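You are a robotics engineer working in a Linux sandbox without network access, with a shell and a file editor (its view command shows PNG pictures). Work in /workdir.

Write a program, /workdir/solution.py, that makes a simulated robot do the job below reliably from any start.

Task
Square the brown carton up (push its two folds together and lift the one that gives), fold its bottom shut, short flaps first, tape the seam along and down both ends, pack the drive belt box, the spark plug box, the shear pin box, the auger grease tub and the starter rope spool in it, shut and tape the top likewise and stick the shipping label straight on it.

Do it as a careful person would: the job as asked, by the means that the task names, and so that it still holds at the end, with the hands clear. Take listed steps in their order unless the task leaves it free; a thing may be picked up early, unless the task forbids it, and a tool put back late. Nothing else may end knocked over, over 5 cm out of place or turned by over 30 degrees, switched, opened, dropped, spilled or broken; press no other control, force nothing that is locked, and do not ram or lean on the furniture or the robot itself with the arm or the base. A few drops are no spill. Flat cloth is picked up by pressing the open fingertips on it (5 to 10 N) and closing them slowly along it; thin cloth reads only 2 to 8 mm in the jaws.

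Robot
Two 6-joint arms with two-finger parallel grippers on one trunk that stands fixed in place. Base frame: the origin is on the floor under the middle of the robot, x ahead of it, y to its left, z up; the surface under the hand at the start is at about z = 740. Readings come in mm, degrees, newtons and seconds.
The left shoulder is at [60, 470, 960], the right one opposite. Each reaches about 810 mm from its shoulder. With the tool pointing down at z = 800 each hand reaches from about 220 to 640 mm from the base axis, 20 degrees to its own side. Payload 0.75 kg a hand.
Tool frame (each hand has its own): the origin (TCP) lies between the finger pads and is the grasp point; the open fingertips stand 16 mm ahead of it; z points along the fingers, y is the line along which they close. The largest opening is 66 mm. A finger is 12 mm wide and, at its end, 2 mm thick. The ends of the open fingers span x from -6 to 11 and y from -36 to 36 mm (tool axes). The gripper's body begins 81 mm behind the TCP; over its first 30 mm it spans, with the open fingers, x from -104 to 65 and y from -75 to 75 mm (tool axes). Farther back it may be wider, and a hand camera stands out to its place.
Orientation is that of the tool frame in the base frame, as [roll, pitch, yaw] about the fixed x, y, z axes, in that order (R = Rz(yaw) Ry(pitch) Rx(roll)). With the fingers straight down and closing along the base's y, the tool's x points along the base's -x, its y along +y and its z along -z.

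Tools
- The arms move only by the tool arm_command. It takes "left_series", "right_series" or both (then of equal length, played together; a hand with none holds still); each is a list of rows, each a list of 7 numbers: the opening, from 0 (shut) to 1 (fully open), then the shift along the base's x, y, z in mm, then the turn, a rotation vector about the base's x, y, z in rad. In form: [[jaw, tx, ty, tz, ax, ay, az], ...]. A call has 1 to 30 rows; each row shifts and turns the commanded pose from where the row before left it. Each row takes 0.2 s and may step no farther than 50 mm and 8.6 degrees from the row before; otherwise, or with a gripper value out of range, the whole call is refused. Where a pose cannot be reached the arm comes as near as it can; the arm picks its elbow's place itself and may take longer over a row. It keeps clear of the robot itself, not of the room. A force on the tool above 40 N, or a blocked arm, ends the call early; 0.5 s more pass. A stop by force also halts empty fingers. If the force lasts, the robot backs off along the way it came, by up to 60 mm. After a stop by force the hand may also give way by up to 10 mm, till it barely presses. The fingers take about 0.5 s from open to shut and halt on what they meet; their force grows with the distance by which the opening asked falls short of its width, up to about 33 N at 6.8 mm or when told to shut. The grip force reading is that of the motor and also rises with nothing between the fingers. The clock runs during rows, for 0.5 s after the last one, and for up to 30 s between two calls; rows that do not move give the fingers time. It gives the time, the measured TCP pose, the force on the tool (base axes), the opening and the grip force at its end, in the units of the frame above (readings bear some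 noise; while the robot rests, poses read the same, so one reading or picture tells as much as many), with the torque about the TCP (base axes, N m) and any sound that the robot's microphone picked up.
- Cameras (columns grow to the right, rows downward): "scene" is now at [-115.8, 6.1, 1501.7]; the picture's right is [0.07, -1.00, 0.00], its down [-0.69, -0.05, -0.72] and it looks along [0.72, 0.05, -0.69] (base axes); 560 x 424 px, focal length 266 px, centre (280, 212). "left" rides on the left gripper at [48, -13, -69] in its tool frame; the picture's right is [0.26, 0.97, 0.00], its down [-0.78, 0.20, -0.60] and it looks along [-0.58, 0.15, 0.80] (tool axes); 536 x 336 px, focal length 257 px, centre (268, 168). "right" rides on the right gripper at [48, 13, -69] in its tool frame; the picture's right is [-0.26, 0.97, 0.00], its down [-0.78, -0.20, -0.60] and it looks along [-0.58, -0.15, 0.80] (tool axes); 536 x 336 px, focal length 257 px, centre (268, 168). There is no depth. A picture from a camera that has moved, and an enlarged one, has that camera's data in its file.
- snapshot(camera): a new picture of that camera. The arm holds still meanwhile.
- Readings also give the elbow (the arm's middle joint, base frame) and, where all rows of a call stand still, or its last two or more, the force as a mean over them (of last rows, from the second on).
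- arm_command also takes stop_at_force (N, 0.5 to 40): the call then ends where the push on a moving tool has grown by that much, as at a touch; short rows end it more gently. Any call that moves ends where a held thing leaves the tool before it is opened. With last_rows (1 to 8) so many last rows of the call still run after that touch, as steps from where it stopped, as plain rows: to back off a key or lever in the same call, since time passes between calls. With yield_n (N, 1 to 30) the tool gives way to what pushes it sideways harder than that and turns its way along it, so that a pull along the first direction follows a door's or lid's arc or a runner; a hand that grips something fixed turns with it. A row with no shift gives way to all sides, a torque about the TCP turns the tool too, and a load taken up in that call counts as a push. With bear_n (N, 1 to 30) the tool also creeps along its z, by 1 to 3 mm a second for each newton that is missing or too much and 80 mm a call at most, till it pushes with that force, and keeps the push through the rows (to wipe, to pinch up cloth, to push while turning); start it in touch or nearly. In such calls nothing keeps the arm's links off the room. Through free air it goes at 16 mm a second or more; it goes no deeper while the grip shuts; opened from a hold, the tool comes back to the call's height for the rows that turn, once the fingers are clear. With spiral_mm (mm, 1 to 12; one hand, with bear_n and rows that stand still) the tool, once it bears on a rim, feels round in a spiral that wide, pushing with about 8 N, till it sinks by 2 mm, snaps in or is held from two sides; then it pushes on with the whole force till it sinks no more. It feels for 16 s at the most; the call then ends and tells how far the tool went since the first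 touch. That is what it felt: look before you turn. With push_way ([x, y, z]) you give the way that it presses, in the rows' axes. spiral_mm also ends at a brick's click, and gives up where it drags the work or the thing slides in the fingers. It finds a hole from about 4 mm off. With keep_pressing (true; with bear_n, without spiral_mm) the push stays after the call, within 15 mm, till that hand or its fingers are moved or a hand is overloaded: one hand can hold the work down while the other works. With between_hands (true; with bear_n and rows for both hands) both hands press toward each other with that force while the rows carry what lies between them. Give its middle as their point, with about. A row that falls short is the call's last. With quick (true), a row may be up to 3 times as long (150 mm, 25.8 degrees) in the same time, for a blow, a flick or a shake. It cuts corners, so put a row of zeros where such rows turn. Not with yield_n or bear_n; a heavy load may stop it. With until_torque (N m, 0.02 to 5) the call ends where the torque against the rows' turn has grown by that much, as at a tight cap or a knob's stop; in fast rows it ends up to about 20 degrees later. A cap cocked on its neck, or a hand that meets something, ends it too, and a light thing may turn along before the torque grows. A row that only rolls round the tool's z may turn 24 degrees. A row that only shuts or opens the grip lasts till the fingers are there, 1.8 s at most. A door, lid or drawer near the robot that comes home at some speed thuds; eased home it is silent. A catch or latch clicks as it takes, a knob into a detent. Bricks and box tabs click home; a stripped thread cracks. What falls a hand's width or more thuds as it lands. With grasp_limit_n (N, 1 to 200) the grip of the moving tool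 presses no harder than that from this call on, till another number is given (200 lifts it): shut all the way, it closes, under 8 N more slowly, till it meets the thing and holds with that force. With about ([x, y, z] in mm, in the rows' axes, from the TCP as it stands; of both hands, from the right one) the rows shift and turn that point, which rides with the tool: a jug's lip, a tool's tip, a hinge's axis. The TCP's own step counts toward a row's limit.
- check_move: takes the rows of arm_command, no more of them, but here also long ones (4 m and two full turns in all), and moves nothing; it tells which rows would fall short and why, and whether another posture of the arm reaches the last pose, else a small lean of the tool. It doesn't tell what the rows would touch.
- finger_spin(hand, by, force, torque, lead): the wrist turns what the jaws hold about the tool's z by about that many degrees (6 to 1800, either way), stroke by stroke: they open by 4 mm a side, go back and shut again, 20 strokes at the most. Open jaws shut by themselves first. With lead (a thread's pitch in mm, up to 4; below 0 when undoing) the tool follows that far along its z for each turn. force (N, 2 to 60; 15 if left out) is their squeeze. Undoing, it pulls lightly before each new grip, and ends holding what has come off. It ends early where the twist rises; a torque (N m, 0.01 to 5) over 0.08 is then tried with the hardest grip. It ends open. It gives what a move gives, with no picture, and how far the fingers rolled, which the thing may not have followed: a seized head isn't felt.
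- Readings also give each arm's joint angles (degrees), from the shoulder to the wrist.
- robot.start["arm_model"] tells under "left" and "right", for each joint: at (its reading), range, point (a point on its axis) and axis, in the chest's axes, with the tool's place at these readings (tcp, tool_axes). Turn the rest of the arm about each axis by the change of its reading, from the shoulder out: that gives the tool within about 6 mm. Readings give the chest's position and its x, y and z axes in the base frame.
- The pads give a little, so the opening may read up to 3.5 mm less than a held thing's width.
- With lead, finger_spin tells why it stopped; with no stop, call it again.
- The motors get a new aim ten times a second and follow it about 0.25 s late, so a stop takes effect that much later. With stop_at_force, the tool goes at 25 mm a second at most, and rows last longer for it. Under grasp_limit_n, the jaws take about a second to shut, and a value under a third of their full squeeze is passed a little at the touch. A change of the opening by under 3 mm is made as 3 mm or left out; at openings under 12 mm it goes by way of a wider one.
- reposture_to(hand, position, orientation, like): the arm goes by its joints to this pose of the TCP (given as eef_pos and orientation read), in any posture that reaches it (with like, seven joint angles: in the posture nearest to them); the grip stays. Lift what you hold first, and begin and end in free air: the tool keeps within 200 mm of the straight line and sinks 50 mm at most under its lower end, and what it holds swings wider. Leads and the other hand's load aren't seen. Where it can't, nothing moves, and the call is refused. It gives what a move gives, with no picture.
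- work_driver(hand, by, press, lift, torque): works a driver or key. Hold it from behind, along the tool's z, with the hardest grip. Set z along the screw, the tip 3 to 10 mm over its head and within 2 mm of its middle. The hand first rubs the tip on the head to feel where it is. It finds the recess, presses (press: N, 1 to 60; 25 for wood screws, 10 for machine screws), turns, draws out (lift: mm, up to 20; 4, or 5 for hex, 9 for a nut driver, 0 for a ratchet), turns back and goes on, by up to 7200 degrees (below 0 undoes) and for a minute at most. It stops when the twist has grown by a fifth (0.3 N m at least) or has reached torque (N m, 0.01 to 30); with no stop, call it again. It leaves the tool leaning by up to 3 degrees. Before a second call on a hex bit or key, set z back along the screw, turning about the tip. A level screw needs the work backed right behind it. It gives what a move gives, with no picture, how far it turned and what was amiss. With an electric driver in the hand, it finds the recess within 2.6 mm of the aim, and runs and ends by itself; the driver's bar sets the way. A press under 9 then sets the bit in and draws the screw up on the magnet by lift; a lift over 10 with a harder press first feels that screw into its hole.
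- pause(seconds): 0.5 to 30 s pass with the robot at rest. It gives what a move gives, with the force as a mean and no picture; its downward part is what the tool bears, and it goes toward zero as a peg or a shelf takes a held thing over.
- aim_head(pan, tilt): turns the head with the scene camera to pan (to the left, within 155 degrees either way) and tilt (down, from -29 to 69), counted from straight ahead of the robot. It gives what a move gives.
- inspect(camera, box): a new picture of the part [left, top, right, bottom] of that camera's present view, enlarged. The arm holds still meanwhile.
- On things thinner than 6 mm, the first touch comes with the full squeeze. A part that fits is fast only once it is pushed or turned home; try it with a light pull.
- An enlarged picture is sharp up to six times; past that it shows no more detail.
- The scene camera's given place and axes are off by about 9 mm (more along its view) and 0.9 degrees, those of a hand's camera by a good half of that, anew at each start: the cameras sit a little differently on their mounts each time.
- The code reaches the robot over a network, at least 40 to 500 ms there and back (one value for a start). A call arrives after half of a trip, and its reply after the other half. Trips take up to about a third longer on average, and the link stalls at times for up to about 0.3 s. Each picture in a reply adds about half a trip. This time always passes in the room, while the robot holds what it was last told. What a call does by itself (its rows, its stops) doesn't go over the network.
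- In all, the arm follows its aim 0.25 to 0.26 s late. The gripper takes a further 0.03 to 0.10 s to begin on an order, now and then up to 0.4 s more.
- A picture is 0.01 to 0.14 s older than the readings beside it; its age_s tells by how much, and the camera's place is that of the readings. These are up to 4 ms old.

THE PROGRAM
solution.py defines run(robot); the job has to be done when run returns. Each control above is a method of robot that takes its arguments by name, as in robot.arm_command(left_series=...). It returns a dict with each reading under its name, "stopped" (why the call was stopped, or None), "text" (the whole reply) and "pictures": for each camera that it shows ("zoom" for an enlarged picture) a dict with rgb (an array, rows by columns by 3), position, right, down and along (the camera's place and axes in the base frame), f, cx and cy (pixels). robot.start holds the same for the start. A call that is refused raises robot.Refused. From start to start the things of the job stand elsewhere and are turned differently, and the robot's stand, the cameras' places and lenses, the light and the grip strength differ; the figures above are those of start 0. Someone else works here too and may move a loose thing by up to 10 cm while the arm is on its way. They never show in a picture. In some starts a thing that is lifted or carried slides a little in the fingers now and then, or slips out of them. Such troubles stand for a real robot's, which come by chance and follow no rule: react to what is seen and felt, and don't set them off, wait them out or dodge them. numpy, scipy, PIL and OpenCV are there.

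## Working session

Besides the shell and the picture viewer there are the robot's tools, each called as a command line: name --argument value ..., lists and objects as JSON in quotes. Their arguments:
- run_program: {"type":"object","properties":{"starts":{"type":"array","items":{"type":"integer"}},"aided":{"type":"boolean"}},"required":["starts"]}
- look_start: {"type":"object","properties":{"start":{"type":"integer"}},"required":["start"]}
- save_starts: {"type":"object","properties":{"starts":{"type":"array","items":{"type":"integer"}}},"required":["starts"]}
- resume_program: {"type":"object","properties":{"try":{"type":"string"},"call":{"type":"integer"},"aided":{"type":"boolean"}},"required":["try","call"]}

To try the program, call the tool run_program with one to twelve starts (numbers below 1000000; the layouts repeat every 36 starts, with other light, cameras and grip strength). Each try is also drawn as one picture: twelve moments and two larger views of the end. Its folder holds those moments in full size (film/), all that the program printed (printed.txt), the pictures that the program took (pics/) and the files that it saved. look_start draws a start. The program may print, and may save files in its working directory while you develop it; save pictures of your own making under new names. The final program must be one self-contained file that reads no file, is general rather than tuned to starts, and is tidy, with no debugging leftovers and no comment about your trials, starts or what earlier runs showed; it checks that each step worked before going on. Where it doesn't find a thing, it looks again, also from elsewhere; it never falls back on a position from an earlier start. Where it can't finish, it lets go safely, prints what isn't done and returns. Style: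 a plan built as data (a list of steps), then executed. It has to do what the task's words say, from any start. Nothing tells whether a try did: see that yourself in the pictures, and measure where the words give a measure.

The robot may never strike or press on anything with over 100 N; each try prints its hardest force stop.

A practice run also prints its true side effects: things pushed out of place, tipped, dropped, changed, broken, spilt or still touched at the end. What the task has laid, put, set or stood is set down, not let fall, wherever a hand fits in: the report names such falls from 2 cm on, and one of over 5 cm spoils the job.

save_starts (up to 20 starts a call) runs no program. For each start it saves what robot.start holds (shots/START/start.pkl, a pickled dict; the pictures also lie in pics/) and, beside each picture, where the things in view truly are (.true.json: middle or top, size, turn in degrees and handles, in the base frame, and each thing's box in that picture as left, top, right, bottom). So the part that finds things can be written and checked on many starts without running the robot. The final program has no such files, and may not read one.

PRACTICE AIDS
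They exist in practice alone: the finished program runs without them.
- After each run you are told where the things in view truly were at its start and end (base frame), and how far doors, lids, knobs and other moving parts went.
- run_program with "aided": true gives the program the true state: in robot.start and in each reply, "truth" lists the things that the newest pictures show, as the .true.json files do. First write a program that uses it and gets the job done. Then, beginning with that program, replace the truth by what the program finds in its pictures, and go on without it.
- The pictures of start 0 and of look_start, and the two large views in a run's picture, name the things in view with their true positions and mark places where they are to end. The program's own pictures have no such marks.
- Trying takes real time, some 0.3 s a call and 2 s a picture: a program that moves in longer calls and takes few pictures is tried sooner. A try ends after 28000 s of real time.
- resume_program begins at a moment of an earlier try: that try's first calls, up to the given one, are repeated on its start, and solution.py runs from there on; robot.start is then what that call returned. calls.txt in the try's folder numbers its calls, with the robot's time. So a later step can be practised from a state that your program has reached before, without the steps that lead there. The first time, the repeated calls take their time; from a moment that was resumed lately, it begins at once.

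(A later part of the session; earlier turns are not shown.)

```bash
cd /workdir/s2 && cat c_sight.py d_things.py e_eyes.py f_find.py
```

```text
# ---------------------------------------------------------------- pictures

class View:
    """A picture with the place of its camera (columns of R: right, down, along)."""

    def __init__(self, picture):
        self.rgb = np.asarray(picture['rgb'])
        self.f, self.middle = picture['f'], vec(picture['cx'], picture['cy']) - 0.5
        given = np.column_stack([picture['right'], picture['down'], picture['along']])
        self.place = self.given = Pose(picture['position'], Rotation.from_matrix(given).as_matrix())

    def pixels(self, points):
        d = (np.asarray(points, float) - self.place.p) @ self.place.R
        return self.middle + self.f * d[..., :2] / np.maximum(d[..., 2:], 1e-3)

    def rays(self, pixels):
        """Directions, in the camera's axes, through pixels."""
        flat = (np.asarray(pixels, float) - self.middle) / self.f
        return np.concatenate([flat, np.ones_like(flat[..., :1])], -1)

    def holds(self, pixels, margin=2):
        return np.all((pixels > margin) & (pixels < vec(*self.rgb.shape[1::-1]) - 1 - margin), -1)


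def on_level(place, rays, z=TABLE):
    """Where rays from a camera meet a level plane."""
    d = rays @ place.R.T
    return place.p + d * ((z - place.p[2]) / np.minimum(d[..., 2:], -1e-3))


def nudged(place, change):
    """A camera's place after a small shift (mm) and turn (degrees) in its own axes."""
    return place @ Pose(change[:3], from_rotvec(np.radians(change[3:])))


def sample(image, pixels):
    pixels = np.asarray(pixels, np.float32)
    return cv2.remap(image, pixels[..., 0], pixels[..., 1], cv2.INTER_LINEAR, borderMode=cv2.BORDER_REPLICATE)


def blur(image, sigma):
    return cv2.GaussianBlur(image, (0, 0), sigma)


def grown(mask, radius):
    """A mask widened, or with a radius under zero narrowed, by so many pixels."""
    disc = cv2.getStructuringElement(cv2.MORPH_ELLIPSE, (2 * abs(radius) + 1,) * 2)
    return (cv2.dilate if radius > 0 else cv2.erode)(mask.astype(np.uint8), disc) > 0


def tones(rgb):
    """Log brightness, red against green and green against blue."""
    r, g, b = np.moveaxis(np.log(rgb.astype(np.float32) + 8), -1, 0)
    return np.stack([(r + g + b) / 3, r - g, g - b], -1)


# ---------------------------------------------------------------- calibration on the grain of the bench

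# The bench as seen from above, a millimetre to the pixel: rows run along x, columns along y.
CORNER = vec(140, -760, TABLE)
CHART = CORNER + np.moveaxis(np.indices((660, 1520, 1)), 0, -1)[:, :, 0]
MID_BENCH = (np.abs(CHART[..., 0] - 475) < 215) & (np.abs(CHART[..., 1]) < 600)


def wood_grain(view, likely):
    """The fine pattern of the bare wood that a view shows, free of light and shade, and where that wood is."""
    pattern, bare = np.zeros(likely.shape, np.float32), np.zeros(likely.shape, bool)
    coarse = CHART[::10, ::10]
    cells = 10 * np.argwhere(view.holds(view.pixels(coarse)) & (length(coarse - view.place.p) < 2 * (view.place.p[2] - TABLE)))
    if len(cells) < 80:
        return pattern, bare
    window = tuple(slice(a, b + 1) for a, b in zip(cells.min(0), cells.max(0)))
    pixels = view.pixels(CHART[window])
    chart = sample(view.rgb, pixels)
    seen = view.holds(pixels) & (length(CHART[window] - view.place.p) < 2 * (view.place.p[2] - TABLE))
    lit = seen & likely[window] & (chart.max(-1) > 90)
    if lit.sum() < 5000:
        return pattern, bare
    tone = blur(tones(chart), 1.5)
    tone -= np.median(tone[lit & (tone[..., 0] > np.percentile(tone[lit, 0], 85) - 0.25)], axis=0)
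    wood = seen & (np.abs(tone[..., 0] + 0.05) < 0.33) & (np.abs(tone[..., 1]) < 0.06) & (np.abs(tone[..., 2]) < 0.16)
    wood = grown(grown(grown(wood, 6), -15), 5) & grown(seen, -4)
    light, weight = tones(chart)[..., 0] * wood, wood.astype(np.float32)
    fine, broad = (blur(light, s) / (blur(weight, s) + 1e-6) for s in (1.3, 6))
    pattern[window], bare[window] = np.tanh((fine - broad) / 0.04) * wood, wood
    return pattern, bare


class Grain:
    """The pattern of the bench top as the scene camera shows it, to which the hand cameras are tied."""

    def __init__(self, views):
        patterns, bare = np.sum([wood_grain(view, MID_BENCH) for view in views], axis=0, dtype=np.float32)
        self.pattern, self.bare, self.place = patterns / np.maximum(bare, 1), bare > 0, views[0].place

    def swung(self, view, own, reach):
        """A camera's place, turned by up to so many degrees so that the grain it shows lies best on the pattern."""
        cells = np.argwhere(np.abs(own) > 0.25)
        cells = tuple(cells[np.random.default_rng(0).permutation(len(cells))[:1000]].T)
        rays = ((CHART[cells] - view.place.p) @ view.place.R).astype(np.float32)
        target, best = blur(self.pattern, 1.5), (0.0, view.place)
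        across = np.arange(-reach, reach + 0.1, 0.6)
        for roll in np.arange(-reach, reach + 0.1, 1.2):
            turns = view.place.R @ from_rotvec(np.radians(grid(across, across, [roll])))
            d = rays @ turns.transpose(0, 2, 1).astype(np.float32)
            hits = d[..., :2] * (np.float32(TABLE - view.place.p[2]) / d[..., 2:]) + (view.place.p - CORNER)[:2].astype(np.float32)
            scores = sample(target, hits[..., ::-1]) @ own[cells]
            if scores.max() > best[0]:
                best = scores.max(), Pose(view.place.p, turns[scores.argmax()])
        return best[1]

    def matches(self, own, own_bare, reach, half=20):
        """Patches found in both patterns: their points in each, and weights that tell how sure each direction is."""
        found, edge = [], half + reach
        filled = cv2.blur((own_bare & self.bare).astype(np.float32), (2 * half + 1, 2 * half + 1))
        for i, j in edge + half * np.argwhere(filled[edge:-edge:half, edge:-edge:half] > 0.7):
            fit = cv2.matchTemplate(self.pattern[i - edge:i + edge + 1, j - edge:j + edge + 1],
                                    own[i - half:i + half + 1, j - half:j + half + 1], cv2.TM_CCOEFF_NORMED)
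            a, b = np.unravel_index(fit.argmax(), fit.shape)
            if fit[a, b] < 0.6 or not (0 < a < 2 * reach and 0 < b < 2 * reach):
                continue
            c = fit[a - 1:a + 2, b - 1:b + 2].astype(float)
            twist = (c[0, 2] + c[2, 0] - c[0, 0] - c[2, 2]) / 4
            bend, ways = np.linalg.eigh([[2 * c[1, 1] - c[0, 1] - c[2, 1], twist], [twist, 2 * c[1, 1] - c[1, 0] - c[1, 2]]])
            slope = vec(c[2, 1] - c[0, 1], c[1, 2] - c[1, 0]) / 2
            peak = vec(a, b) - reach + np.clip(ways @ (ways.T @ slope / np.maximum(bend, 0.01)), -1, 1)
            weight = (ways * np.sqrt(np.maximum(bend - 0.008, 0) / (1.05 - fit[a, b]))).T
            found.append((CHART[i, j], CHART[i, j] + [*peak, 0], weight))
        return [np.array(column) for column in zip(*found)] if len(found) >= 15 else None

    def tie(self, view, reach):
        """Rays of a hand camera and of the scene camera that meet on the bench, with their weights; None if unsure."""
        own, own_bare = wood_grain(view, self.bare)
        if own_bare.sum() < 8000:
            return None
        view.place = self.swung(view, own, reach)
        for search in (9, 4):
            found = self.matches(*wood_grain(view, self.bare), search)
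            if found is None:
                return None
            rays, (points, weights) = view.rays(view.pixels(found[0])), found[1:]
            change = least_squares(lambda c: np.r_[misses(nudged(view.place, c), rays, points, weights).ravel(), c / 30],
                                   np.zeros(6), loss='cauchy', f_scale=0.5).x
            view.place = nudged(view.place, change)
        good = length(misses(view.place, rays, points, weights)) < 1.0
        if good.sum() < max(15, 0.6 * len(good)):
            return None
        return rays[good], (points[good] - self.place.p) @ self.place.R, weights[good]


def misses(place, rays, points, weights):
    return np.einsum('nij,nj->ni', weights, (on_level(place, rays) - points)[:, :2])


# How far the joints, a hand camera's mount (twice) and the scene camera may be from what is given for them.
ARM_DOUBT = vec(1.5, 1.5, 1.5, 3, 3, 3, 4, 4, 6, 0.5, 0.5, 0.5)
DOUBT = np.r_[ARM_DOUBT, ARM_DOUBT, 7, 7, 18, 0.9, 0.9, 0.9]


def calibrate(ties, scene):
    """Joint offsets and camera mounts of both arms, and the scene camera's error, that make the ties agree."""
    def tie_misses(x):
        for hand, joints, mount, rays, scene_rays, weights in ties:
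            own = x[12 * HANDS.index(hand):][:12]
            place = nudged(forward(hand, joints + own[:6]) @ mount, own[6:])
            yield misses(place, rays, on_level(nudged(scene, x[24:]), scene_rays), weights).ravel()

    def residuals(x):
        return np.concatenate([x / DOUBT] + [m * t / np.sqrt(len(m) + 60) for m, t in zip(tie_misses(x), trust)])

    x = np.zeros(30)
    for _ in range(5):
        spread = np.array([np.sqrt(np.mean(m ** 2)) for m in tie_misses(x)])
        trust = 5 / np.median(spread) / (1 + (spread / np.median(spread) / 2) ** 2)
        x = least_squares(residuals, x, x_scale=DOUBT, max_nfev=3).x
    return x


# ---------------------------------------------------------------- the things on the bench

LONG, SHORT, WALL, FLAP, BOARD = 220.0, 150.0, 101.0, 76.0, 3.2
SHORT_SIDES, LONG_SIDES = (0, 2), (1, 3)
HALF = vec(LONG / 2 + BOARD, SHORT / 2 + BOARD)
ON_FLAPS, UPRIGHT = 916.5, 844.0  # height of the rim
FLAT_TOP, FLOOR = 751.0, 749.0


class Carton:
    """Four walls and eight flaps.

    The frame lies in the middle of the rim that is being worked on, with x along the seam and z out of the opening.
    Sides 0 to 3 face +x, +y, -x and -y; shear is the angle between the walls; flaps count inward from in line with them.
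    """

    def __init__(self, rim, shear, flaps, far_flaps):
        self.rim, self.shear, self.flaps, self.far_flaps = rim, shear, vec(*flaps), vec(*far_flaps)

    @classmethod
    def lying(cls, middle, yaw, shear=2.0):
        """The carton on its front wall, with its bottom as the rim."""
        R = np.column_stack([heading(yaw), -Z, heading(yaw + 90)])
        return cls(Pose(vec(*middle[:2], TABLE + BOARD + SHORT / 2 * sin(shear)) + WALL / 2 * R[:, 2], R), shear, [0] * 4, [0] * 4)

    @property
    def middle(self):
        return self.rim @ (-WALL / 2 * Z)

    @property
    def stands(self):
        return self.rim.R[2, 2] > 0.9

    def holds(self, point):
        x, y, z = self.rim.inv() @ point
        return self.stands and abs(x) < HALF[0] and abs(y) < HALF[1] and -WALL < z < -30

    def at(self, rim):
        return Carton(rim, self.shear, self.flaps, self.far_flaps)

    def facing_left(self):
        """The same carton with its frame turned, if need be, so that side 0 is the one for the left hand."""
        if cos(self.rim.yaw - 125) > 0:
            return self
        return Carton(self.rim.rolled(), self.shear, np.roll(self.flaps, 2), np.roll(self.far_flaps, 2))

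    def from_other_end(self):
        order = [0, 3, 2, 1]
        return Carton(self.rim @ Pose(-WALL * Z, turn(X, 180)), 180 - self.shear, self.far_flaps[order], self.flaps[order])

    def wall(self, side):
        """A wall's frame, in the middle of its edge at the rim: x along that edge and y outward."""
        middle = (LONG / 2 * X, SHORT / 2 * heading(self.shear))[side % 2] * (1 if side < 2 else -1)
        R = turn(Z, (self.shear - 180, 0, self.shear, 180)[side])
        return self.rim @ Pose(middle + BOARD / 2 * R[:, 1], R)

    def flap(self, side, angle, far=False):
        """A flap's frame, in the middle of its crease: x along the crease, y out of its outer face, z to its free edge."""
        drop = 4.0 * (side in SHORT_SIDES)
        crease = Pose((drop - WALL) * Z, turn(Y, 180)) if far else Pose(-drop * Z)
        return self.wall(side) @ crease @ Pose(0 * Z, turn(X, angle))

    def panels(self, without=()):
        """Walls, flaps (but for those on some sides of the rim) and far flaps, as blocks."""
        walls, flaps, far_flaps = [], [], []
        for side, width in enumerate((SHORT, LONG) * 2):
            height = WALL - 8.0 * (side in SHORT_SIDES)
            walls.append(Block(self.wall(side) @ Pose(-WALL / 2 * Z), (width + BOARD, BOARD, height)))
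            far_flaps.append(Block(self.flap(side, self.far_flaps[side], True) @ Pose(FLAP / 2 * Z), (width - 4, BOARD, FLAP)))
            if side not in without:
                flaps.append(Block(self.flap(side, self.flaps[side]) @ Pose(FLAP / 2 * Z), (width - 4, BOARD, FLAP)))
        return walls + flaps + far_flaps

    def blocks(self):
        if self.shear < 10:
            return [Block(level(*self.middle, self.rim.yaw), (LONG + SHORT + 4, WALL + 2 * FLAP, 14))]
        return self.panels()


class Good:
    """One of the things to pack: its length, width and height, and its slot (x, y) in the carton."""

    def __init__(self, name, size, slot, is_round=False):
        self.name, self.size, self.slot, self.is_round = name, vec(*size), slot, is_round
        self.pose, self.packed = None, False

    def outline(self):
        """Points on its edges, in its own frame."""
        if self.is_round:
            return np.array([heading(a) + z * Z for a in range(0, 360, 30) for z in (-1, 1)]) * self.size / 2
        return grid(np.linspace(-1, 1, 5), (-1, 1), (-1, 1)) * self.size / 2

    def blocks(self):
        if self.pose is None or self.packed:
            return []
        if self.is_round:
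            return [Block(self.pose.rolled(a), self.size * [0.92, 0.4, 1]) for a in (0, 45, 90, 135)]
        return [Block(self.pose, self.size)]


GOODS = [('drive belt box', (115, 48, 26), (-40, -33)),
         ('spark plug box', (86, 26, 24), (-57, 33)),
         ('shear pin box', (64, 42, 28), (60, -33)),
         ('auger grease tub', (49, 49, 36), (17, 33), True),
         ('starter rope spool', (48, 48, 30), (73, 33), True)]

# The tape gun's frame lies in its roller, with x from the handle to the head and z along the roller's axle.
ROLLER = 12.0
GUN_PARTS = [((-234, 33.5, 0), (120, 22, 32)), ((-105.5, 59.5, 0), (108, 108, 56)), ((-85, 22, 0), (196, 68, 56))]
GUN_BALLS = np.vstack([[[x, 33.5, 0, 18] for x in (-280, -250, -220, -170, -140)],
                       [[*(vec(-105.5, 59.5, z) + 42 * heading(a)), 12] for a in range(0, 360, 40) for z in (-15, 15)],
                       grid((-70, -35, 0), [0], (-16, 16), [12])])
GUN_GRIP = Pose([-201.6, 33.5, -9.4], axes(leaning(X, 50), -Y))  # the tool in the frame of the gun as it hangs in the jaws


class Gun:
    def __init__(self, pose):
        self.pose = pose  # where it lies, or lay before it was taken
        self.grip = None  # the tool in its frame while it is held

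    def blocks(self):
        return [] if self.grip else [Block(self.pose @ Pose(middle), size) for middle, size in GUN_PARTS]


LABEL = vec(114, 76)


class Feeder:
    """The label's feeder; its frame lies in the middle of the waiting label, with x from the label's free end inward."""

    def __init__(self, pose):
        self.pose = pose

    def blocks(self):
        return [Block(self.pose @ Pose([26, 0, -38]), (118, 120, 74))]


class Leaflet:
    """The board with the instructions; its frame lies in the middle of its foot, with x toward its back."""

    def __init__(self, pose):
        self.pose = pose

    def blocks(self):
        return [Block(self.pose @ Pose([96, 0, 132], turn(Y, 36)), (10, 420, 328))]


# ---------------------------------------------------------------- looking

# Postures, left and right, from which the hand cameras see the bench at many angles.
SURVEY_POSTURES = [((63, 39, 61, -49, 89, -150), (34, -5, 92, 16, 88, 63)),
                   ((55, 33, 48, -28, 78, -123), (22, -7, 111, 10, 53, 129)),
                   ((51, -3, 132, -80, 36, -44), (50, 31, 61, -16, 62, 150)),
                   ((24, 16, 80, 21, 75, 12), (60, 17, 78, 10, 67, 105)),
                   ((32, 21, 72, -2, 76, 96), (46, 51, 37, 40, 88, 22)),
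                   ((7, 14, 104, 45, 71, 95), (72, 19, 75, -33, 75, -78)),
                   ((39, 0, 110, -24, 51, 104), (54, 16, 97, -49, 32, -148)),
                   ((39, 39, 35, 25, 90, 129), (29, 10, 90, 26, 82, -30))]
UNSEEN = [STAND, Block(Pose([450, 0, 780]), (600, 1400, 80)), *Leaflet(Pose([590, 0, TABLE])).blocks()]


class Cameras:
    """Takes pictures and gives them with the true places of their cameras."""

    def __init__(self, rig):
        self.rig = rig
        self.scene_error = np.zeros(6)
        self.scene = None

    def whole(self):
        self.scene = View(self.rig.call('snapshot', camera='scene')['pictures']['scene'])
        self.scene.place = nudged(self.scene.given, self.scene_error)
        return self.scene

    def zoom(self, point, radius):
        """An enlarged picture from the scene camera that shows so many millimetres around a point."""
        size = vec(*self.scene.rgb.shape[1::-1])
        half = np.clip(self.scene.f * radius / ((point - self.scene.place.p) @ self.scene.place.R[:, 2]), 35, 200) * size / size[1]
        middle = np.clip(self.scene.pixels(point), half, size - half)
        box = [int(round(v)) for v in (*(middle - half), *(middle + half))]
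        view = View(self.rig.call('inspect', camera='scene', box=box)['pictures']['zoom'])
        view.place = nudged(view.given, self.scene_error)
        return view

    def tiles(self):
        return [self.zoom(vec(x, y, TABLE), 150) for x in (330, 580) for y in (480, 160, -160, -480)]

    def mount(self, hand, view):
        return forward(hand, self.rig.read_joints(hand)).inv() @ view.given

    def from_hand(self, hand):
        view = View(self.rig.call('snapshot', camera=hand)['pictures'][hand])
        view.place = nudged(self.rig.pose(hand) @ self.mount(hand, view), self.rig.arms[hand].mount)
        return view

    def calibrate(self):
        """Finds the joints' offsets and the cameras' true places, by tying what the hands see to what the head sees."""
        self.rig.call('aim_head', pan=0, tilt=52)
        self.scene_error = np.zeros(6)
        self.whole()
        grain, ties = Grain(self.tiles()), []
        for postures in SURVEY_POSTURES:
            self.rig.travel(dict(zip(HANDS, np.array(postures, float))), UNSEEN)
            for hand in HANDS:
                view = self.from_hand(hand)
                tie = grain.tie(view, 7.2)
                if tie:
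                    ties.append((hand, self.rig.read_joints(hand), self.mount(hand, view), *tie))
        self.rig.travel(dict.fromkeys(HANDS, HOME), UNSEEN)
        if min(sum(tie[0] == hand for tie in ties) for hand in HANDS) < 4:
            raise Stuck('a hand camera does not find the bench')
        x = calibrate(ties, grain.place)
        for arm, own in zip(self.rig.arms.values(), x[:24].reshape(2, 12)):
            arm.offset, arm.mount = own[:6], own[6:]
        self.scene_error = x[24:]
        self.whole()


class Eyes:
    """What is known of the things on the bench, and the looks that renew it."""

    def __init__(self, robot):
        self.rig = Rig(robot)
        self.cameras = Cameras(self.rig)
        self.goods = [Good(*good) for good in GOODS]
        self.carton = self.gun = self.feeder = self.leaflet = None
        self.label = None  # where it sticks, in the frame of the carton's rim
```

```bash
cd /workdir/s2 && cat a_kin.py; cat ../mk.sh
```

```text
"""Sets up a flat carton, tapes its bottom, packs it, tapes its top and labels it, with two arms."""

import itertools
from collections import namedtuple

import cv2
import numpy as np
from scipy.optimize import least_squares
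from scipy.spatial import cKDTree
from scipy.spatial.transform import Rotation

X, Y, Z = np.eye(3)
HANDS = ('left', 'right')
OTHER = {'left': 'right', 'right': 'left'}
TABLE = 740.0
TIP = 16.0
OPENING = 66.0


class Stuck(Exception):
    """A step cannot be done or did not work."""


# ---------------------------------------------------------------- geometry

def vec(*v):
    return np.array(v, float)


def length(v):
    return np.linalg.norm(v, axis=-1)


def unit(v):
    return np.asarray(v, float) / length(v)


def cos(degrees):
    return np.cos(np.radians(degrees))


def sin(degrees):
    return np.sin(np.radians(degrees))


def rotvec(R):
    return Rotation.from_matrix(R).as_rotvec()


def from_rotvec(v):
    return Rotation.from_rotvec(v).as_matrix()


def turn(axis, degrees):
    return from_rotvec(unit(axis) * np.radians(degrees))


def heading(degrees):
    return vec(cos(degrees), sin(degrees), 0)


def azimuth(v):
    return np.degrees(np.arctan2(v[..., 1], v[..., 0]))


def wrap(a, period=360.0):
    return (a + period / 2) % period - period / 2


def axes(z, y):
    """Tool orientation with the fingers along z, closing (as nearly as can be) along y."""
    z = unit(z)
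    y = unit(y - z * (y @ z))
    return np.column_stack([np.cross(y, z), y, z])


def leaning(way, degrees):
    """The direction that points down and, by so many degrees, along a level way."""
    return way * sin(degrees) - Z * cos(degrees)


class Pose:
    """A rigid placement, or a run of them: position p (mm) and orientation R."""

    def __init__(self, p, R=np.eye(3)):
        self.p, self.R = np.array(p, float), np.array(R, float)

    def __matmul__(self, other):
        if isinstance(other, Pose):
            return Pose(self @ other.p, self.R @ other.R)
        return self.p + np.asarray(other, float) @ self.R.T

    def __getitem__(self, i):
        return Pose(self.p[i], self.R[i])

    @property
    def yaw(self):
        return azimuth(self.R[:, 0])

    def inv(self):
        return Pose(-self.R.T @ self.p, self.R.T)

    def shifted(self, d):
        return Pose(self.p + d, self.R)

    def turned(self, axis, degrees, about=None):
        about = self.p if about is None else about
        Q = turn(axis, degrees)
        return Pose(about + Q @ (self.p - about), Q @ self.R)

    def toward(self, other, t):
        t = np.asarray(t, float)[..., None]
        return Pose(self.p + t * (other.p - self.p), from_rotvec(t * rotvec(other.R @ self.R.T)) @ self.R)

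    def gap(self, other):
        """Millimetres and degrees to another pose."""
        cosine = (np.sum(self.R * other.R) - 1) / 2
        return length(other.p - self.p), np.degrees(np.arccos(np.clip(cosine, -1, 1)))

    def backed(self, distance):
        return self.shifted(-distance * self.R[:, 2])

    def rolled(self, degrees=180):
        return self.turned(self.R[:, 2], degrees)


def level(x, y, z, yaw):
    return Pose([x, y, z], turn(Z, yaw))


def tip_pose(point, R):
    """Tool pose that puts the middle of the fingertips at a point."""
    return Pose(point, R).backed(TIP)


def subdivide(paths, step, turn_step):
    """Runs of poses, a small step apart, that take the hands through their waypoints together."""
    runs = {h: [p[0].toward(p[0], [0])] for h, p in paths.items()}
    for i in range(1, max(map(len, paths.values()))):
        legs = {h: (p[min(i, len(p)) - 1], p[min(i, len(p) - 1)]) for h, p in paths.items()}
        n = max(1, int(np.ceil(max(max(vec(*a.gap(b)) / [step, turn_step]) for a, b in legs.values()) - 1e-3)))
        for h, (a, b) in legs.items():
            runs[h].append(a.toward(b, np.arange(1, n + 1) / n))
    return {h: Pose(np.concatenate([r.p for r in run]), np.concatenate([r.R for r in run])) for h, run in runs.items()}


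# ---------------------------------------------------------------- arm kinematics

SHOULDER = {'left': vec(60, 470, 960), 'right': vec(60, -470, 960)}
MIRROR = {'left': vec(-1, 1, 1, -1, 1, -1), 'right': np.ones(6)}
UPPER, UPPER_LEAN, FORE, HAND = 305.85, 11.227, 300.0, 199.7
JOINT_LOW = vec(-175, -104, UPPER_LEAN + 6, -175, -105, -175)
JOINT_HIGH = vec(175, 70, 178, 175, 126, 175)
WRIST_TO_TOOL = np.array([[0, 0, 1.0], [0, 1, 0], [-1, 0, 0]])


def about_axis(i, degrees):
    j, k = (i + 1) % 3, (i + 2) % 3
    R = np.zeros(np.shape(degrees) + (3, 3))
    R[..., i, i] = 1
    R[..., j, j] = R[..., k, k] = cos(degrees)
    R[..., k, j], R[..., j, k] = sin(degrees), -sin(degrees)
    return R


def limbs(hand, joints):
    """Tool pose, elbow and wrist for six joint angles, or for a run of them."""
    q = (joints * MIRROR[hand]).T
    waist = about_axis(2, q[0])
    elbow = SHOULDER[hand] + (waist @ about_axis(1, q[1] + UPPER_LEAN))[..., 2] * UPPER
    fore = waist @ about_axis(1, q[1] + q[2] - 90)
    wrist = elbow + fore[..., 0] * FORE
    R = fore @ about_axis(0, q[3]) @ about_axis(1, q[4]) @ about_axis(0, q[5]) @ WRIST_TO_TOOL
    return Pose(wrist + HAND * R[..., 2], R), elbow, wrist


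def forward(hand, joints):
    return limbs(hand, joints)[0]


def inverse(hand, pose, bend):
    """Elbow-up joint angles with the wrist bent one way (1) or the other (-1); the arm stretches where it is too short."""
    w = pose.p - HAND * pose.R[..., 2] - SHOULDER[hand]
    d = length(w)

    def corner(a, b, opposite):
        return np.degrees(np.arccos(np.clip((a * a + b * b - opposite * opposite) / (2 * a * b), -1, 1)))

    q0 = azimuth(w)
    q1 = np.degrees(np.arccos(w[..., 2] / d)) - corner(UPPER, d, FORE) - UPPER_LEAN
    q2 = 180 - corner(UPPER, FORE, d) + UPPER_LEAN
    M = about_axis(1, 90 - q1 - q2) @ about_axis(2, -q0) @ pose.R @ WRIST_TO_TOOL.T
    q3 = np.arctan2(bend * M[..., 1, 0], -bend * M[..., 2, 0])
    q4 = bend * np.arccos(np.clip(M[..., 0, 0], -1, 1))
    q5 = np.arctan2(bend * M[..., 0, 1], bend * M[..., 0, 2])
    return np.stack([q0, q1, q2, *np.degrees([q3, q4, q5])], -1) * MIRROR[hand]


def follow(hand, run, bend):
    """Joint angles along a run of poses, without jumps of a whole turn."""
    return np.degrees(np.unwrap(np.radians(inverse(hand, run, bend)), axis=0))


def slack(q):
    """Degrees left to the nearest joint limit or to the outstretched elbow."""
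    return min((q - JOINT_LOW).min(), (JOINT_HIGH - q).min())


def radial(hand, point):
    """The level direction from a shoulder to a point."""
    return heading(azimuth(point - SHOULDER[hand]))


# ---------------------------------------------------------------- keeping clear

def grid(*values):
    return np.array(list(itertools.product(*values)), float)


# The gripper behind the fingers as balls (x, y, z, radius) in the tool's axes.
GRIPPER = np.vstack([grid((-18, 18), (-40, -15, 15, 40), (-91, -101), [10]),
                     grid((-12, 12), (-65, 65), (-91, -101), [10]),
                     grid((-94, -70, -45), (-12, 12), (-93, -105), [10]),
                     [[50, 0, -82, 16], [0, 0, -135, 33], [0, 0, -170, 36], [0, 0, -200, 40]]])
FINGER = grid((4, 18, 32, 46, 60, 75), (-1, 1), (-1, 1))
LINK_BALLS = 8


def placed(run, balls):
    """Balls given in the tool's axes, at each pose of a run."""
    middles = run.p[..., None, :] + balls[:, :3] @ np.swapaxes(run.R, -1, -2)
    return np.concatenate([middles, np.broadcast_to(balls[:, 3:], (*middles.shape[:-1], 1))], -1)


def arm_balls(hand, joints, width):
    """Balls that cover the fingers and the rest of an arm, at each posture of a run."""
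    run, elbow, wrist = limbs(hand, np.atleast_2d(joints))
    back, across, side = FINGER.T
    fingers = np.c_[across * (3 + 0.42 * np.minimum(back, 60)), side * (width / 2 + 0.445 * np.minimum(back, 70) - 1),
                    TIP - back, np.full(len(back), 3)]
    links = np.stack([elbow + t * (wrist - elbow) for t in np.linspace(0, 1, LINK_BALLS)], 1)
    links = np.concatenate([links, np.full((*links.shape[:2], 1), 34)], -1)
    return placed(run, fingers), np.concatenate([placed(run, GRIPPER), links], 1)


class Block:
    """A box-shaped obstacle."""

    def __init__(self, pose, size):
        self.pose, self.half = pose, vec(*size) / 2

    def distance(self, points):
        d = np.abs((points - self.pose.p) @ self.pose.R) - self.half
        return length(np.maximum(d, 0)) + np.minimum(d.max(-1), 0)


def clearance(balls, blocks):
    """For each posture of a run, the least room between its balls and some blocks."""
    room = np.full(len(balls), 999.0)
    for block in blocks:
        room = np.minimum(room, (block.distance(balls[..., :3]) - balls[..., 3]).min(1))
    return room


def between(balls, others):
    """For each posture of a run, the least room between the balls of two arms."""
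    apart = length(balls[:, :, None, :3] - others[:, None, :, :3])
    return (apart - balls[:, :, None, 3] - others[:, None, :, 3]).min((1, 2))


BENCH = Block(Pose([400, 0, TABLE - 100]), (2000, 3000, 200))
STAND = Block(Pose([-113, 0, 740]), (600, 1600, 204))
SHOULDERS = {hand: Block(Pose(p - 70 * Z), (130, 130, 240)) for hand, p in SHOULDER.items()}
#!/bin/bash
# [R=run dir prefix] mk.sh "dict(...)" : development build;  mk.sh final
cd /workdir
if [ "$1" = final ]; then cat s2/[a-h]_*.py > solution.py; else
{ cat s2/[a-h]_*.py; echo; echo "OPT = ${1:-dict()}"; cat s2/z_dev.py; [ -n "$X" ] && cat $X
if [ -n "$R" ]; then python3 -c "
import base64,zlib,glob
print('STATES =',repr(base64.b64encode(zlib.compress(open(glob.glob('runs/$R*/states.pkl')[0],'rb').read()))))"; fi; } > ${O:-solution.py}; fi
python3 -c "import ast;ast.parse(open('${O:-solution.py}').read())"
```

```bash
cd /workdir/s2 && sed -n 1,330p g_job.py
```

```text
# ---------------------------------------------------------------- the job

# Places (x, y, heading) where both arms can do their part.
FLAT_PLACE = (370, 45, 90)
FOLDING_PLACE = (348, -25, 136)
PACKING_PLACE = (345, 8, 136)
START_PLACE = (348, 95, 131)  # for the tape's start
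FINISH_PLACE = (392, -62, 155)  # for the tape's finish
LABELLING_PLACE = (395, 10, 155)
TURNING_PLACE = (395, 70, 92)  # of the diagonal about which the carton is turned over

END = HALF[0] + ROLLER  # the roller's middle when it bears on an end wall
TOP = ROLLER + BOARD / 2

# The roller's strokes: its middle (x, z) over the seam, how far the handle leans back, and its push (N) ahead and down.
STROKES = {
    'start': [(-END - 45, 20, 50, 0, 0), (-END - 15, -32, 57, 0, 0), (-END, -32, 57, 11, 0), (-END, 8, 57, 11, 0),
              (-END + 3, 16, 50, 1, 0), (-108, 18, 36, 1, 0), (-100, TOP, 32, 2, 9), (-60, TOP, 22, 2, 9),
              (-20, TOP, 15, 2, 9), (-30, 50, 20, 0, 0), (-70, 90, 35, 0, 0)],
    'finish': [(-50, 70, 0, 0, 0), (-50, TOP + 5, 0, 0, 0), (-45, TOP, 0, 2, 9), (20, TOP, -5, 2, 9), (60, TOP, -20, 2, 9),
               (105, TOP, -34, 2, 9), (108, 36, -36, 0, 0), (END + 18, 30, -48, 0, 0), (END + 14, -2, -58, 0, 0),
               (END, -2, -58, -16, 0), (END, -20, -58, -20, 0), (END, -38, -58, -20, 0), (END + 20, -40, -50, 0, 0),
               (END + 25, 0, -35, 0, 0), (END + 25, 50, -25, 0, 0), (END - 10, 90, -20, 0, 0)]}
LABEL_PLACES = [(0, level(0, -30, 3, 180)), (0, level(0, 30, 3, 180)), (8, level(0, 0, 3, -90))]  # with their costs


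def on_flap(carton, side, key, face, sway, edgewise):
    """Shut fingertips on a flap's outer (1) or inner (-1) face; the key is (flap angle, way from its crease, lean)."""
    angle, reach, lean = key
    along, out, _ = carton.wall(side).R.T
    point = carton.flap(side, angle) @ vec(0, face * (6 if edgewise else 3), reach)
    return tip_pose(point, turn(out, sway) @ axes(leaning(-out, lean), -along if edgewise else out))


def on_corner(carton, corner, depth, gap, lean):
    """Open fingers astride one of the carton's upright edges, each on one wall."""
    out = carton.rim.R @ unit([*corner, 0])
    point = carton.rim @ vec(*(HALF * corner + [corner[1] * SHORT / 2 * cos(carton.shear), 0]), -depth)
    return tip_pose(point + out * (gap - OPENING / 2), axes(leaning(-out, lean), np.cross(Z, out)))


def both_rolls(cost, path):
    return [(cost, path), (cost, [pose.rolled() for pose in path])]


class Job(Eyes):
    """The steps of the job, and the checks that tell whether they are done."""

    def __init__(self, robot):
        super().__init__(robot)
        self.done = set()

    # -------------------------------------------- getting there and back

    def obstacles(self, *without):
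        things = [*self.goods, self.carton, self.gun, self.feeder, self.leaflet]
        return [STAND] + [block for thing in things if thing and thing not in without for block in thing.blocks()]

    def park(self, *hands):
        self.rig.travel(dict.fromkeys(sorted(hands or HANDS, key=lambda h: -self.rig.pose(h).p[2]), HOME), self.obstacles())

    def approach(self, choice, openings=None, watched=None):
        """Brings the hands to the starts of their chosen ways, makes sure that the work is still there, and gives the paths."""
        self.rig.travel({hand: way.postures[0] for hand, way in choice.items()}, self.obstacles(), openings)
        self.rig.settle({hand: way.path[0] for hand, way in choice.items()}, 3)
        if watched and self.has_moved(watched, next(iter(choice))):
            raise Stuck('it has been moved')
        return {hand: way.path for hand, way in choice.items()}

    def approach_to(self, thing, variants, openings, touched=None, enough=12.0):
        """Chooses how the hands will work on a thing, and approaches it."""
        openings = openings if isinstance(openings, dict) else dict.fromkeys(HANDS, openings)
        choice = self.rig.choose(variants, self.obstacles(thing), thing.blocks() if touched is None else touched, openings, enough)
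        return self.approach(choice, openings, thing)

    def move_through(self, paths, part, **how):
        self.rig.move({hand: path[part] for hand, path in paths.items()}, **how)

    def stand_back_and_look(self, expected):
        self.carton = expected
        self.park()
        self.find_carton()

    def recover(self):
        """Draws the hands back from a step that went wrong, and looks at everything anew."""
        for hand, arm in self.rig.arms.items():
            arm.aim = None
            if np.abs(self.rig.joints(hand) - HOME).max() > 5:
                if self.rig.width(hand) < 1.5 or self.rig.reply[hand + '_finger_force'] < 3:
                    arm.held, arm.load = np.zeros((0, 4)), 0.0
                pose = self.rig.pose(hand)
                self.rig.move({hand: [pose.backed(15).shifted(10 * Z), pose.backed(50).shifted(30 * Z)]})
        self.park()
        self.find_carton()

    def survey(self):
        self.rig.travel(dict.fromkeys(HANDS, HOME), UNSEEN)
        self.cameras.calibrate()
        self.find_everything()

    def knows_the_bench(self):
        return all([self.carton, self.gun, self.feeder, *(good.pose for good in self.goods)])

    # -------------------------------------------- the goods

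    def pick_ways(self, hand, good, grip):
        """Ways to take a good with a grip; a box that is met a little askew comes into line as the jaws shut."""
        if good.is_round:
            stances = [(0, yaw, 0) for yaw in range(0, 360, 20)]
        else:
            stances = [(0.4 * abs(skew) + 0.025 * sway ** 2, yaw + skew, sway)
                       for yaw in (0, 180) for skew in (0, -12, 12, -24, 24) for sway in (0, -12, 12, -22, 22)]
        options = []
        for cost, yaw, sway in stances:
            down = level(*good.pose.p, good.pose.yaw + yaw) @ Pose(abs(sway) * 0.27 * Z, turn(X, sway)) @ grip
            options.append((cost, [down.backed(30).shifted(45 * Z), down.backed(35), down, down.shifted(55 * Z)]))
        return self.rig.ways(hand, options, self.obstacles(good), good.blocks(), self.opening_for(good), 10)

    @staticmethod
    def opening_for(good):
        return min(OPENING, good.size[1] + 30)

    @staticmethod
    def grip_on(good, lean):
        return tip_pose(vec(5 * sin(lean), 0, 9 + 6 * abs(sin(lean)) - good.size[2] / 2), axes(leaning(X, lean), Y))

    def plan_transfer(self, hand, good, targets, leans, into=None):
        """The best grip, way to pick and way to put, for taking a good to one of some (cost, pose) targets."""
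        best = np.inf, None
        blocks, touched, rise = self.obstacles(good, into), into.blocks() if into else [], 185 if into else 60
        for lean in leans:
            grip = self.grip_on(good, lean)
            picks = self.pick_ways(hand, good, grip)
            if not picks or picks[0].score + 0.1 * abs(lean) - 10 > best[0]:
                continue
            options = [(cost, [(target @ grip).shifted(rise * Z), target @ grip]) for cost, target in targets]
            puts = self.rig.ways(hand, options, blocks, touched, good.size[1] + 10, 10)
            if puts and picks[0].score + puts[0].score + 0.1 * abs(lean) < best[0]:
                best = picks[0].score + puts[0].score + 0.1 * abs(lean), (grip, picks[0], puts[0])
        return best[1]

    def transfer(self, hand, good, grip, pick, put):
        rig, arm = self.rig, self.rig.arms[hand]
        _, near, down, lifted = self.approach({hand: pick}, {hand: self.opening_for(good)}, good)[hand]
        rig.move({hand: near})
        rig.settle({hand: near})
        rig.move({hand: down}, step=12)
        rig.grip({hand: 0})
        if not good.size[1] - 7 < rig.width(hand) < good.size[1] + 9:
            rig.grip({hand: self.opening_for(good)})
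            raise Stuck(f'the jaws have missed the {good.name}')
        good.pose, arm.held = None, np.c_[grip.inv() @ good.outline(), np.full(len(good.outline()), 2)]
        rig.move({hand: lifted}, step=15)
        above, down = self.approach({hand: put})[hand]
        if rig.width(hand) < good.size[1] - 7:
            raise Stuck(f'the {good.name} has slipped out')
        rig.settle({hand: above}, 1.5)
        rig.move({hand: down.shifted(15 * Z)}, step=15)
        rig.move({hand: down}, step=6, rest=1)
        rig.grip({hand: min(OPENING, good.size[1] + 10)})
        good.pose, arm.held = down @ grip.inv(), np.zeros((0, 4))
        rig.move({hand: above}, step=15)
        self.park(hand)

    def is_at_hand(self, good):
        """Whether a good lies clear of the work on the carton, where the left hand can take it for packing."""
        return ((good.pose @ good.outline())[:, 1].min() > 315
                and all(self.pick_ways('left', good, self.grip_on(good, lean)) for lean in (-21, 0)))

    def goods_are_at_hand(self):
        return all(good.pose and self.is_at_hand(good) for good in self.goods)

    def spots_for(self, good, hand, spots, z):
        """Poses for a good on free spots, lying along the arm's reach, with costs that favour room around it."""
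        others, targets = self.obstacles(good, self.carton), []
        for x, y, cost in spots:
            pose = level(x, y, z + good.size[2] / 2 + 1, azimuth(vec(x, y, 0) - SHOULDER[hand]))
            room = min(block.distance(pose @ good.outline()).min() for block in others)
            if room > 20:
                targets += [(cost + 0.4 * max(0, 50 - room), stance) for stance in (pose, pose.rolled())]
        return sorted(targets, key=lambda target: target[0])[:16]

    def put_a_good_aside(self):
        """Moves one good to the left of the bench; one that is too far off goes first onto the flat carton."""
        self.find_goods(self.goods)
        waiting = [good for good in self.goods if not self.is_at_hand(good)]
        aside = [(x, y, 0.04 * (545 - y) + 0.02 * abs(x - 430)) for x, y in grid(range(290, 600, 15), (360, 385, 430, 455, 480, 520, 545))]
        halfway = [(x, y, 0.03 * abs(y - 40)) for x, y in grid(range(280, 440, 25), range(-50, 100, 25))
                   if self.carton.blocks()[0].distance(vec(x, y, TABLE + 5) + 50 * grid((-1, 1), (-1, 1), [0])).max() < 0]
        moves = [('left', good, aside, TABLE) for good in sorted(waiting, key=lambda good: -good.pose.p[1])]
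        moves += [('right', good, halfway, FLAT_TOP) for good in waiting if good.pose.p[0] > 470]
        for hand, good, spots, z in moves:
            plan = self.plan_transfer(hand, good, self.spots_for(good, hand, spots, z), (0, -20, 20, -35, 35, -50, 50, -62, 62))
            if plan:
                self.transfer(hand, good, *plan)
                return self.find_goods([good])
        raise Stuck('no good can be reached')

    def is_packed(self, index):
        return self.goods[index].packed

    def pack(self, index):
        good, rim = self.goods[index], self.carton.rim
        self.find_goods([good])
        if good.packed:
            return
        x, y = good.slot
        sway = 16 * np.sign(y)
        low = Pose(0 * Z, turn(X, sway)) @ good.outline()
        slot = rim @ Pose([x, y, FLOOR + 2 - low[:, 2].min() - rim.p[2]], turn(X, sway))
        plan = self.plan_transfer('left', good, [(0, slot), (0, slot.rolled())], (0, -8, 8, -15, 15, -21, 21, -27, 27), self.carton)
        if plan is None:
            raise Stuck(f'there is no way to pack the {good.name}')
        self.transfer('left', good, *plan)
        self.find_carton()
        self.find_goods([good])

    # -------------------------------------------- setting the carton up

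    def is_at(self, place, within=12):
        x, y, yaw = place
        return length(self.carton.middle[:2] - [x, y]) < within and abs(wrap(self.carton.rim.yaw - yaw)) < within / 3

    def lies_to_hand(self):
        return self.is_at(FLAT_PLACE, 20)

    def drag_flat_carton(self):
        """Both hands press on the flat carton and draw it to its place, or as far toward it as they can."""
        start, goal = level(*self.carton.middle[:2], FLAT_TOP, self.carton.rim.yaw), level(*FLAT_PLACE[:2], FLAT_TOP, FLAT_PLACE[2])
        others, outline = self.obstacles(self.carton)[1:], grid(np.linspace(-187, 187, 9), np.linspace(-127, 127, 7), [-5])
        variants = []
        for share, lead in itertools.product((1, 0.6, 0.3), (1, 2.5, 0.4)):
            steps = [Pose(start.toward(goal, t ** (1 / lead) * share).p, start.toward(goal, t ** lead * share).R)
                     for t in np.linspace(0, 1, 6)]
            room = [min(block.distance(step @ outline).min() for block in others) for step in steps]
            if min(room) < min(8, room[0] - 2):
                continue
            variant = {hand: [] for hand in HANDS}
            for (hand, side), lean, closing in itertools.product(zip(HANDS, (1, -1)), (15, 30), (X, Y)):
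                spot = steps[3].R.T @ vec(-25, 85 * side, 0)
                path = [tip_pose(step @ spot, axes(leaning(-side * Y, lean), closing)) for step in steps]
                variant[hand] += both_rolls(30 * (1 - share) + 0.1 * lean, [path[0].shifted(40 * Z), *path, path[-1].shifted(40 * Z)])
            variants.append(variant)
        paths = self.approach_to(self.carton, variants, 0)
        down = dict.fromkeys(HANDS, -12 * Z)
        self.move_through(paths, 1, step=10)
        self.rig.press(down)
        self.move_through(paths, slice(2, -1), step=8, push=down)
        self.move_through(paths, -1, step=10)
        end = paths['left'][-2].p + paths['right'][-2].p - paths['left'][1].p - paths['right'][1].p
        turned = azimuth(paths['left'][-2].p - paths['right'][-2].p) - azimuth(paths['left'][1].p - paths['right'][1].p)
        middle = (paths['left'][1].p + paths['right'][1].p) / 2
        self.stand_back_and_look(self.carton.at(self.carton.rim.turned(Z, turned, middle).shifted(end / 2)))

    def is_squared(self):
        return 62 < self.carton.shear < 110

    def square_up(self):
        """The left hand backs one fold; the right pushes the other toward it and lifts it, past square, as card springs back."""
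        rig, u, shear = self.rig, self.carton.rim.R[:, 0], self.carton.shear
        backed_fold = vec(*self.carton.middle[:2], TABLE) + (LONG + SHORT * cos(shear)) / 2 * u

        def backing(point, lean):
            return tip_pose(point, axes(leaning(-u, lean), u))

        def hooking(point, lean):
            R = axes(leaning(u, lean), u)
            return tip_pose(point + OPENING / 2 * R[:, 1], R)

        free_fold = backed_fold - (LONG + SHORT * cos(shear)) * u + SHORT * (sin(shear) - sin(2)) * Z
        beside = {'left': backing(backed_fold + 11 * u, 25), 'right': hooking(free_fold - 16 * u, 13)}
        above = (40 + SHORT * sin(shear)) * Z
        self.approach_to(self.carton, [{h: [(0, [p.shifted(above), p])] for h, p in beside.items()}], {'left': 0, 'right': OPENING})
        rig.move(beside, step=12)
        rig.press(dict.fromkeys(HANDS, -4 * Z), 2)
        rig.move({'right': rig.pose('right').shifted(8 * Z)}, rest=2)
        rig.move({'right': rig.pose('right').shifted(22 * u)}, step=6, push={'left': -3 * Z - 8 * u, 'right': 8 * u})
        back, hook = rig.tip('left'), rig.pose('right') @ vec(0, -OPENING / 2, TIP)

        def slide(angle):
            return -np.interp(angle, [50, 86], [0, 100]) * u

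        def lifted(angle):
            point = hook + SHORT * (u * (cos(shear) - cos(angle)) + Z * (sin(angle) - sin(shear))) + slide(angle)
            return hooking(point, np.interp(angle, [12, 90], [13, 25]))

        for angle, force in ((6, 14), (11, 24), (22, 10), (35, 7), (50, 5), (68, 5), (86, 5)):
            if angle > shear:
                diagonal = unit(u * (LONG + SHORT * cos(angle)) - Z * SHORT * sin(angle))
                backer = backing(back + slide(angle) + np.interp(angle, [35, 86], [0, 10]) * Z, np.interp(angle, [35, 75], [25, 36]))
                rig.move({'left': backer, 'right': lifted(angle)}, step=8, rest=4 * (force > 20),
                         push={'left': -force * (diagonal @ u) * u, 'right': force * diagonal})
        rig.press({'right': 4 * u - 14 * Z}, 2)
        rig.move({'left': [rig.pose('left').shifted(70 * u + 30 * Z), rig.pose('left').shifted(130 * u + 170 * Z)]})
        for angle in (95, 105, 120, 135):
            rig.move({'right': lifted(angle)}, step=8, push={'right': 4 * u * (angle < 110) - 14 * Z})
        rig.wait(1)
        rig.move({'right': [lifted(angle) for angle in (120, 105, 90, 78)]}, step=12, push={'right': NO_FORCE})
        rig.move({'right': rig.pose('right').shifted(-20 * u + 50 * Z)})
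        self.stand_back_and_look(Carton.lying(backed_fold + slide(86) - (LONG + SHORT * cos(85)) / 2 * u, azimuth(u), 85))

    def stands(self):
        return self.carton.stands

    def stand_up(self):
        """The right hand takes the upper bottom flap and tips the carton onto its open top flaps."""
        rig, carton = self.rig, self.carton
        start = Pose(carton.middle, carton.rim.R)
        u, _, out = start.R.T
        crease = carton.flap(3, carton.flaps[3])
        options = []
        for slant, half_turn in itertools.product((35, 25, 45), (180, 0)):
            grip = tip_pose(crease @ (56 * Z), axes(-out * cos(slant) + u * sin(slant), Z))
            bent = grip.turned(u, 10, crease.p).turned(u, 10)
            goal = level(*FOLDING_PLACE[:2], ON_FLAPS - WALL / 2, FOLDING_PLACE[2] + half_turn)
            swing = wrap(goal.yaw - start.yaw)
            stations = [Pose([*(start.p + share * (goal.p - start.p))[:2], TABLE + z], turn(Z, part * swing) @ turn(u, tilt) @ start.R)
                        for tilt, part, z, share in ((20, 0, 125, 0), (45, 0.1, 170, 0), (70, 0.45, 185, 0.4), (90, 1, 170, 1))]
            carried = [station @ start.inv() @ grip for station in (*stations, goal)]
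            options += both_rolls(0.2 * abs(slant - 35), [bent.backed(45).shifted(40 * Z), bent.backed(45), bent, *carried, carried[-1].backed(50)])
        path = self.approach_to(self.carton, [{'right': options}], 56, touched=[])['right']
        rig.move({'right': path[1]})
        rig.settle({'right': path[1]})
        rig.move({'right': path[2]}, step=15)
        rig.grip({'right': 0})
        if not 0.8 < rig.width('right') < 8:
            rig.grip({'right': 56})
            raise Stuck('the jaws have missed the flap')
```

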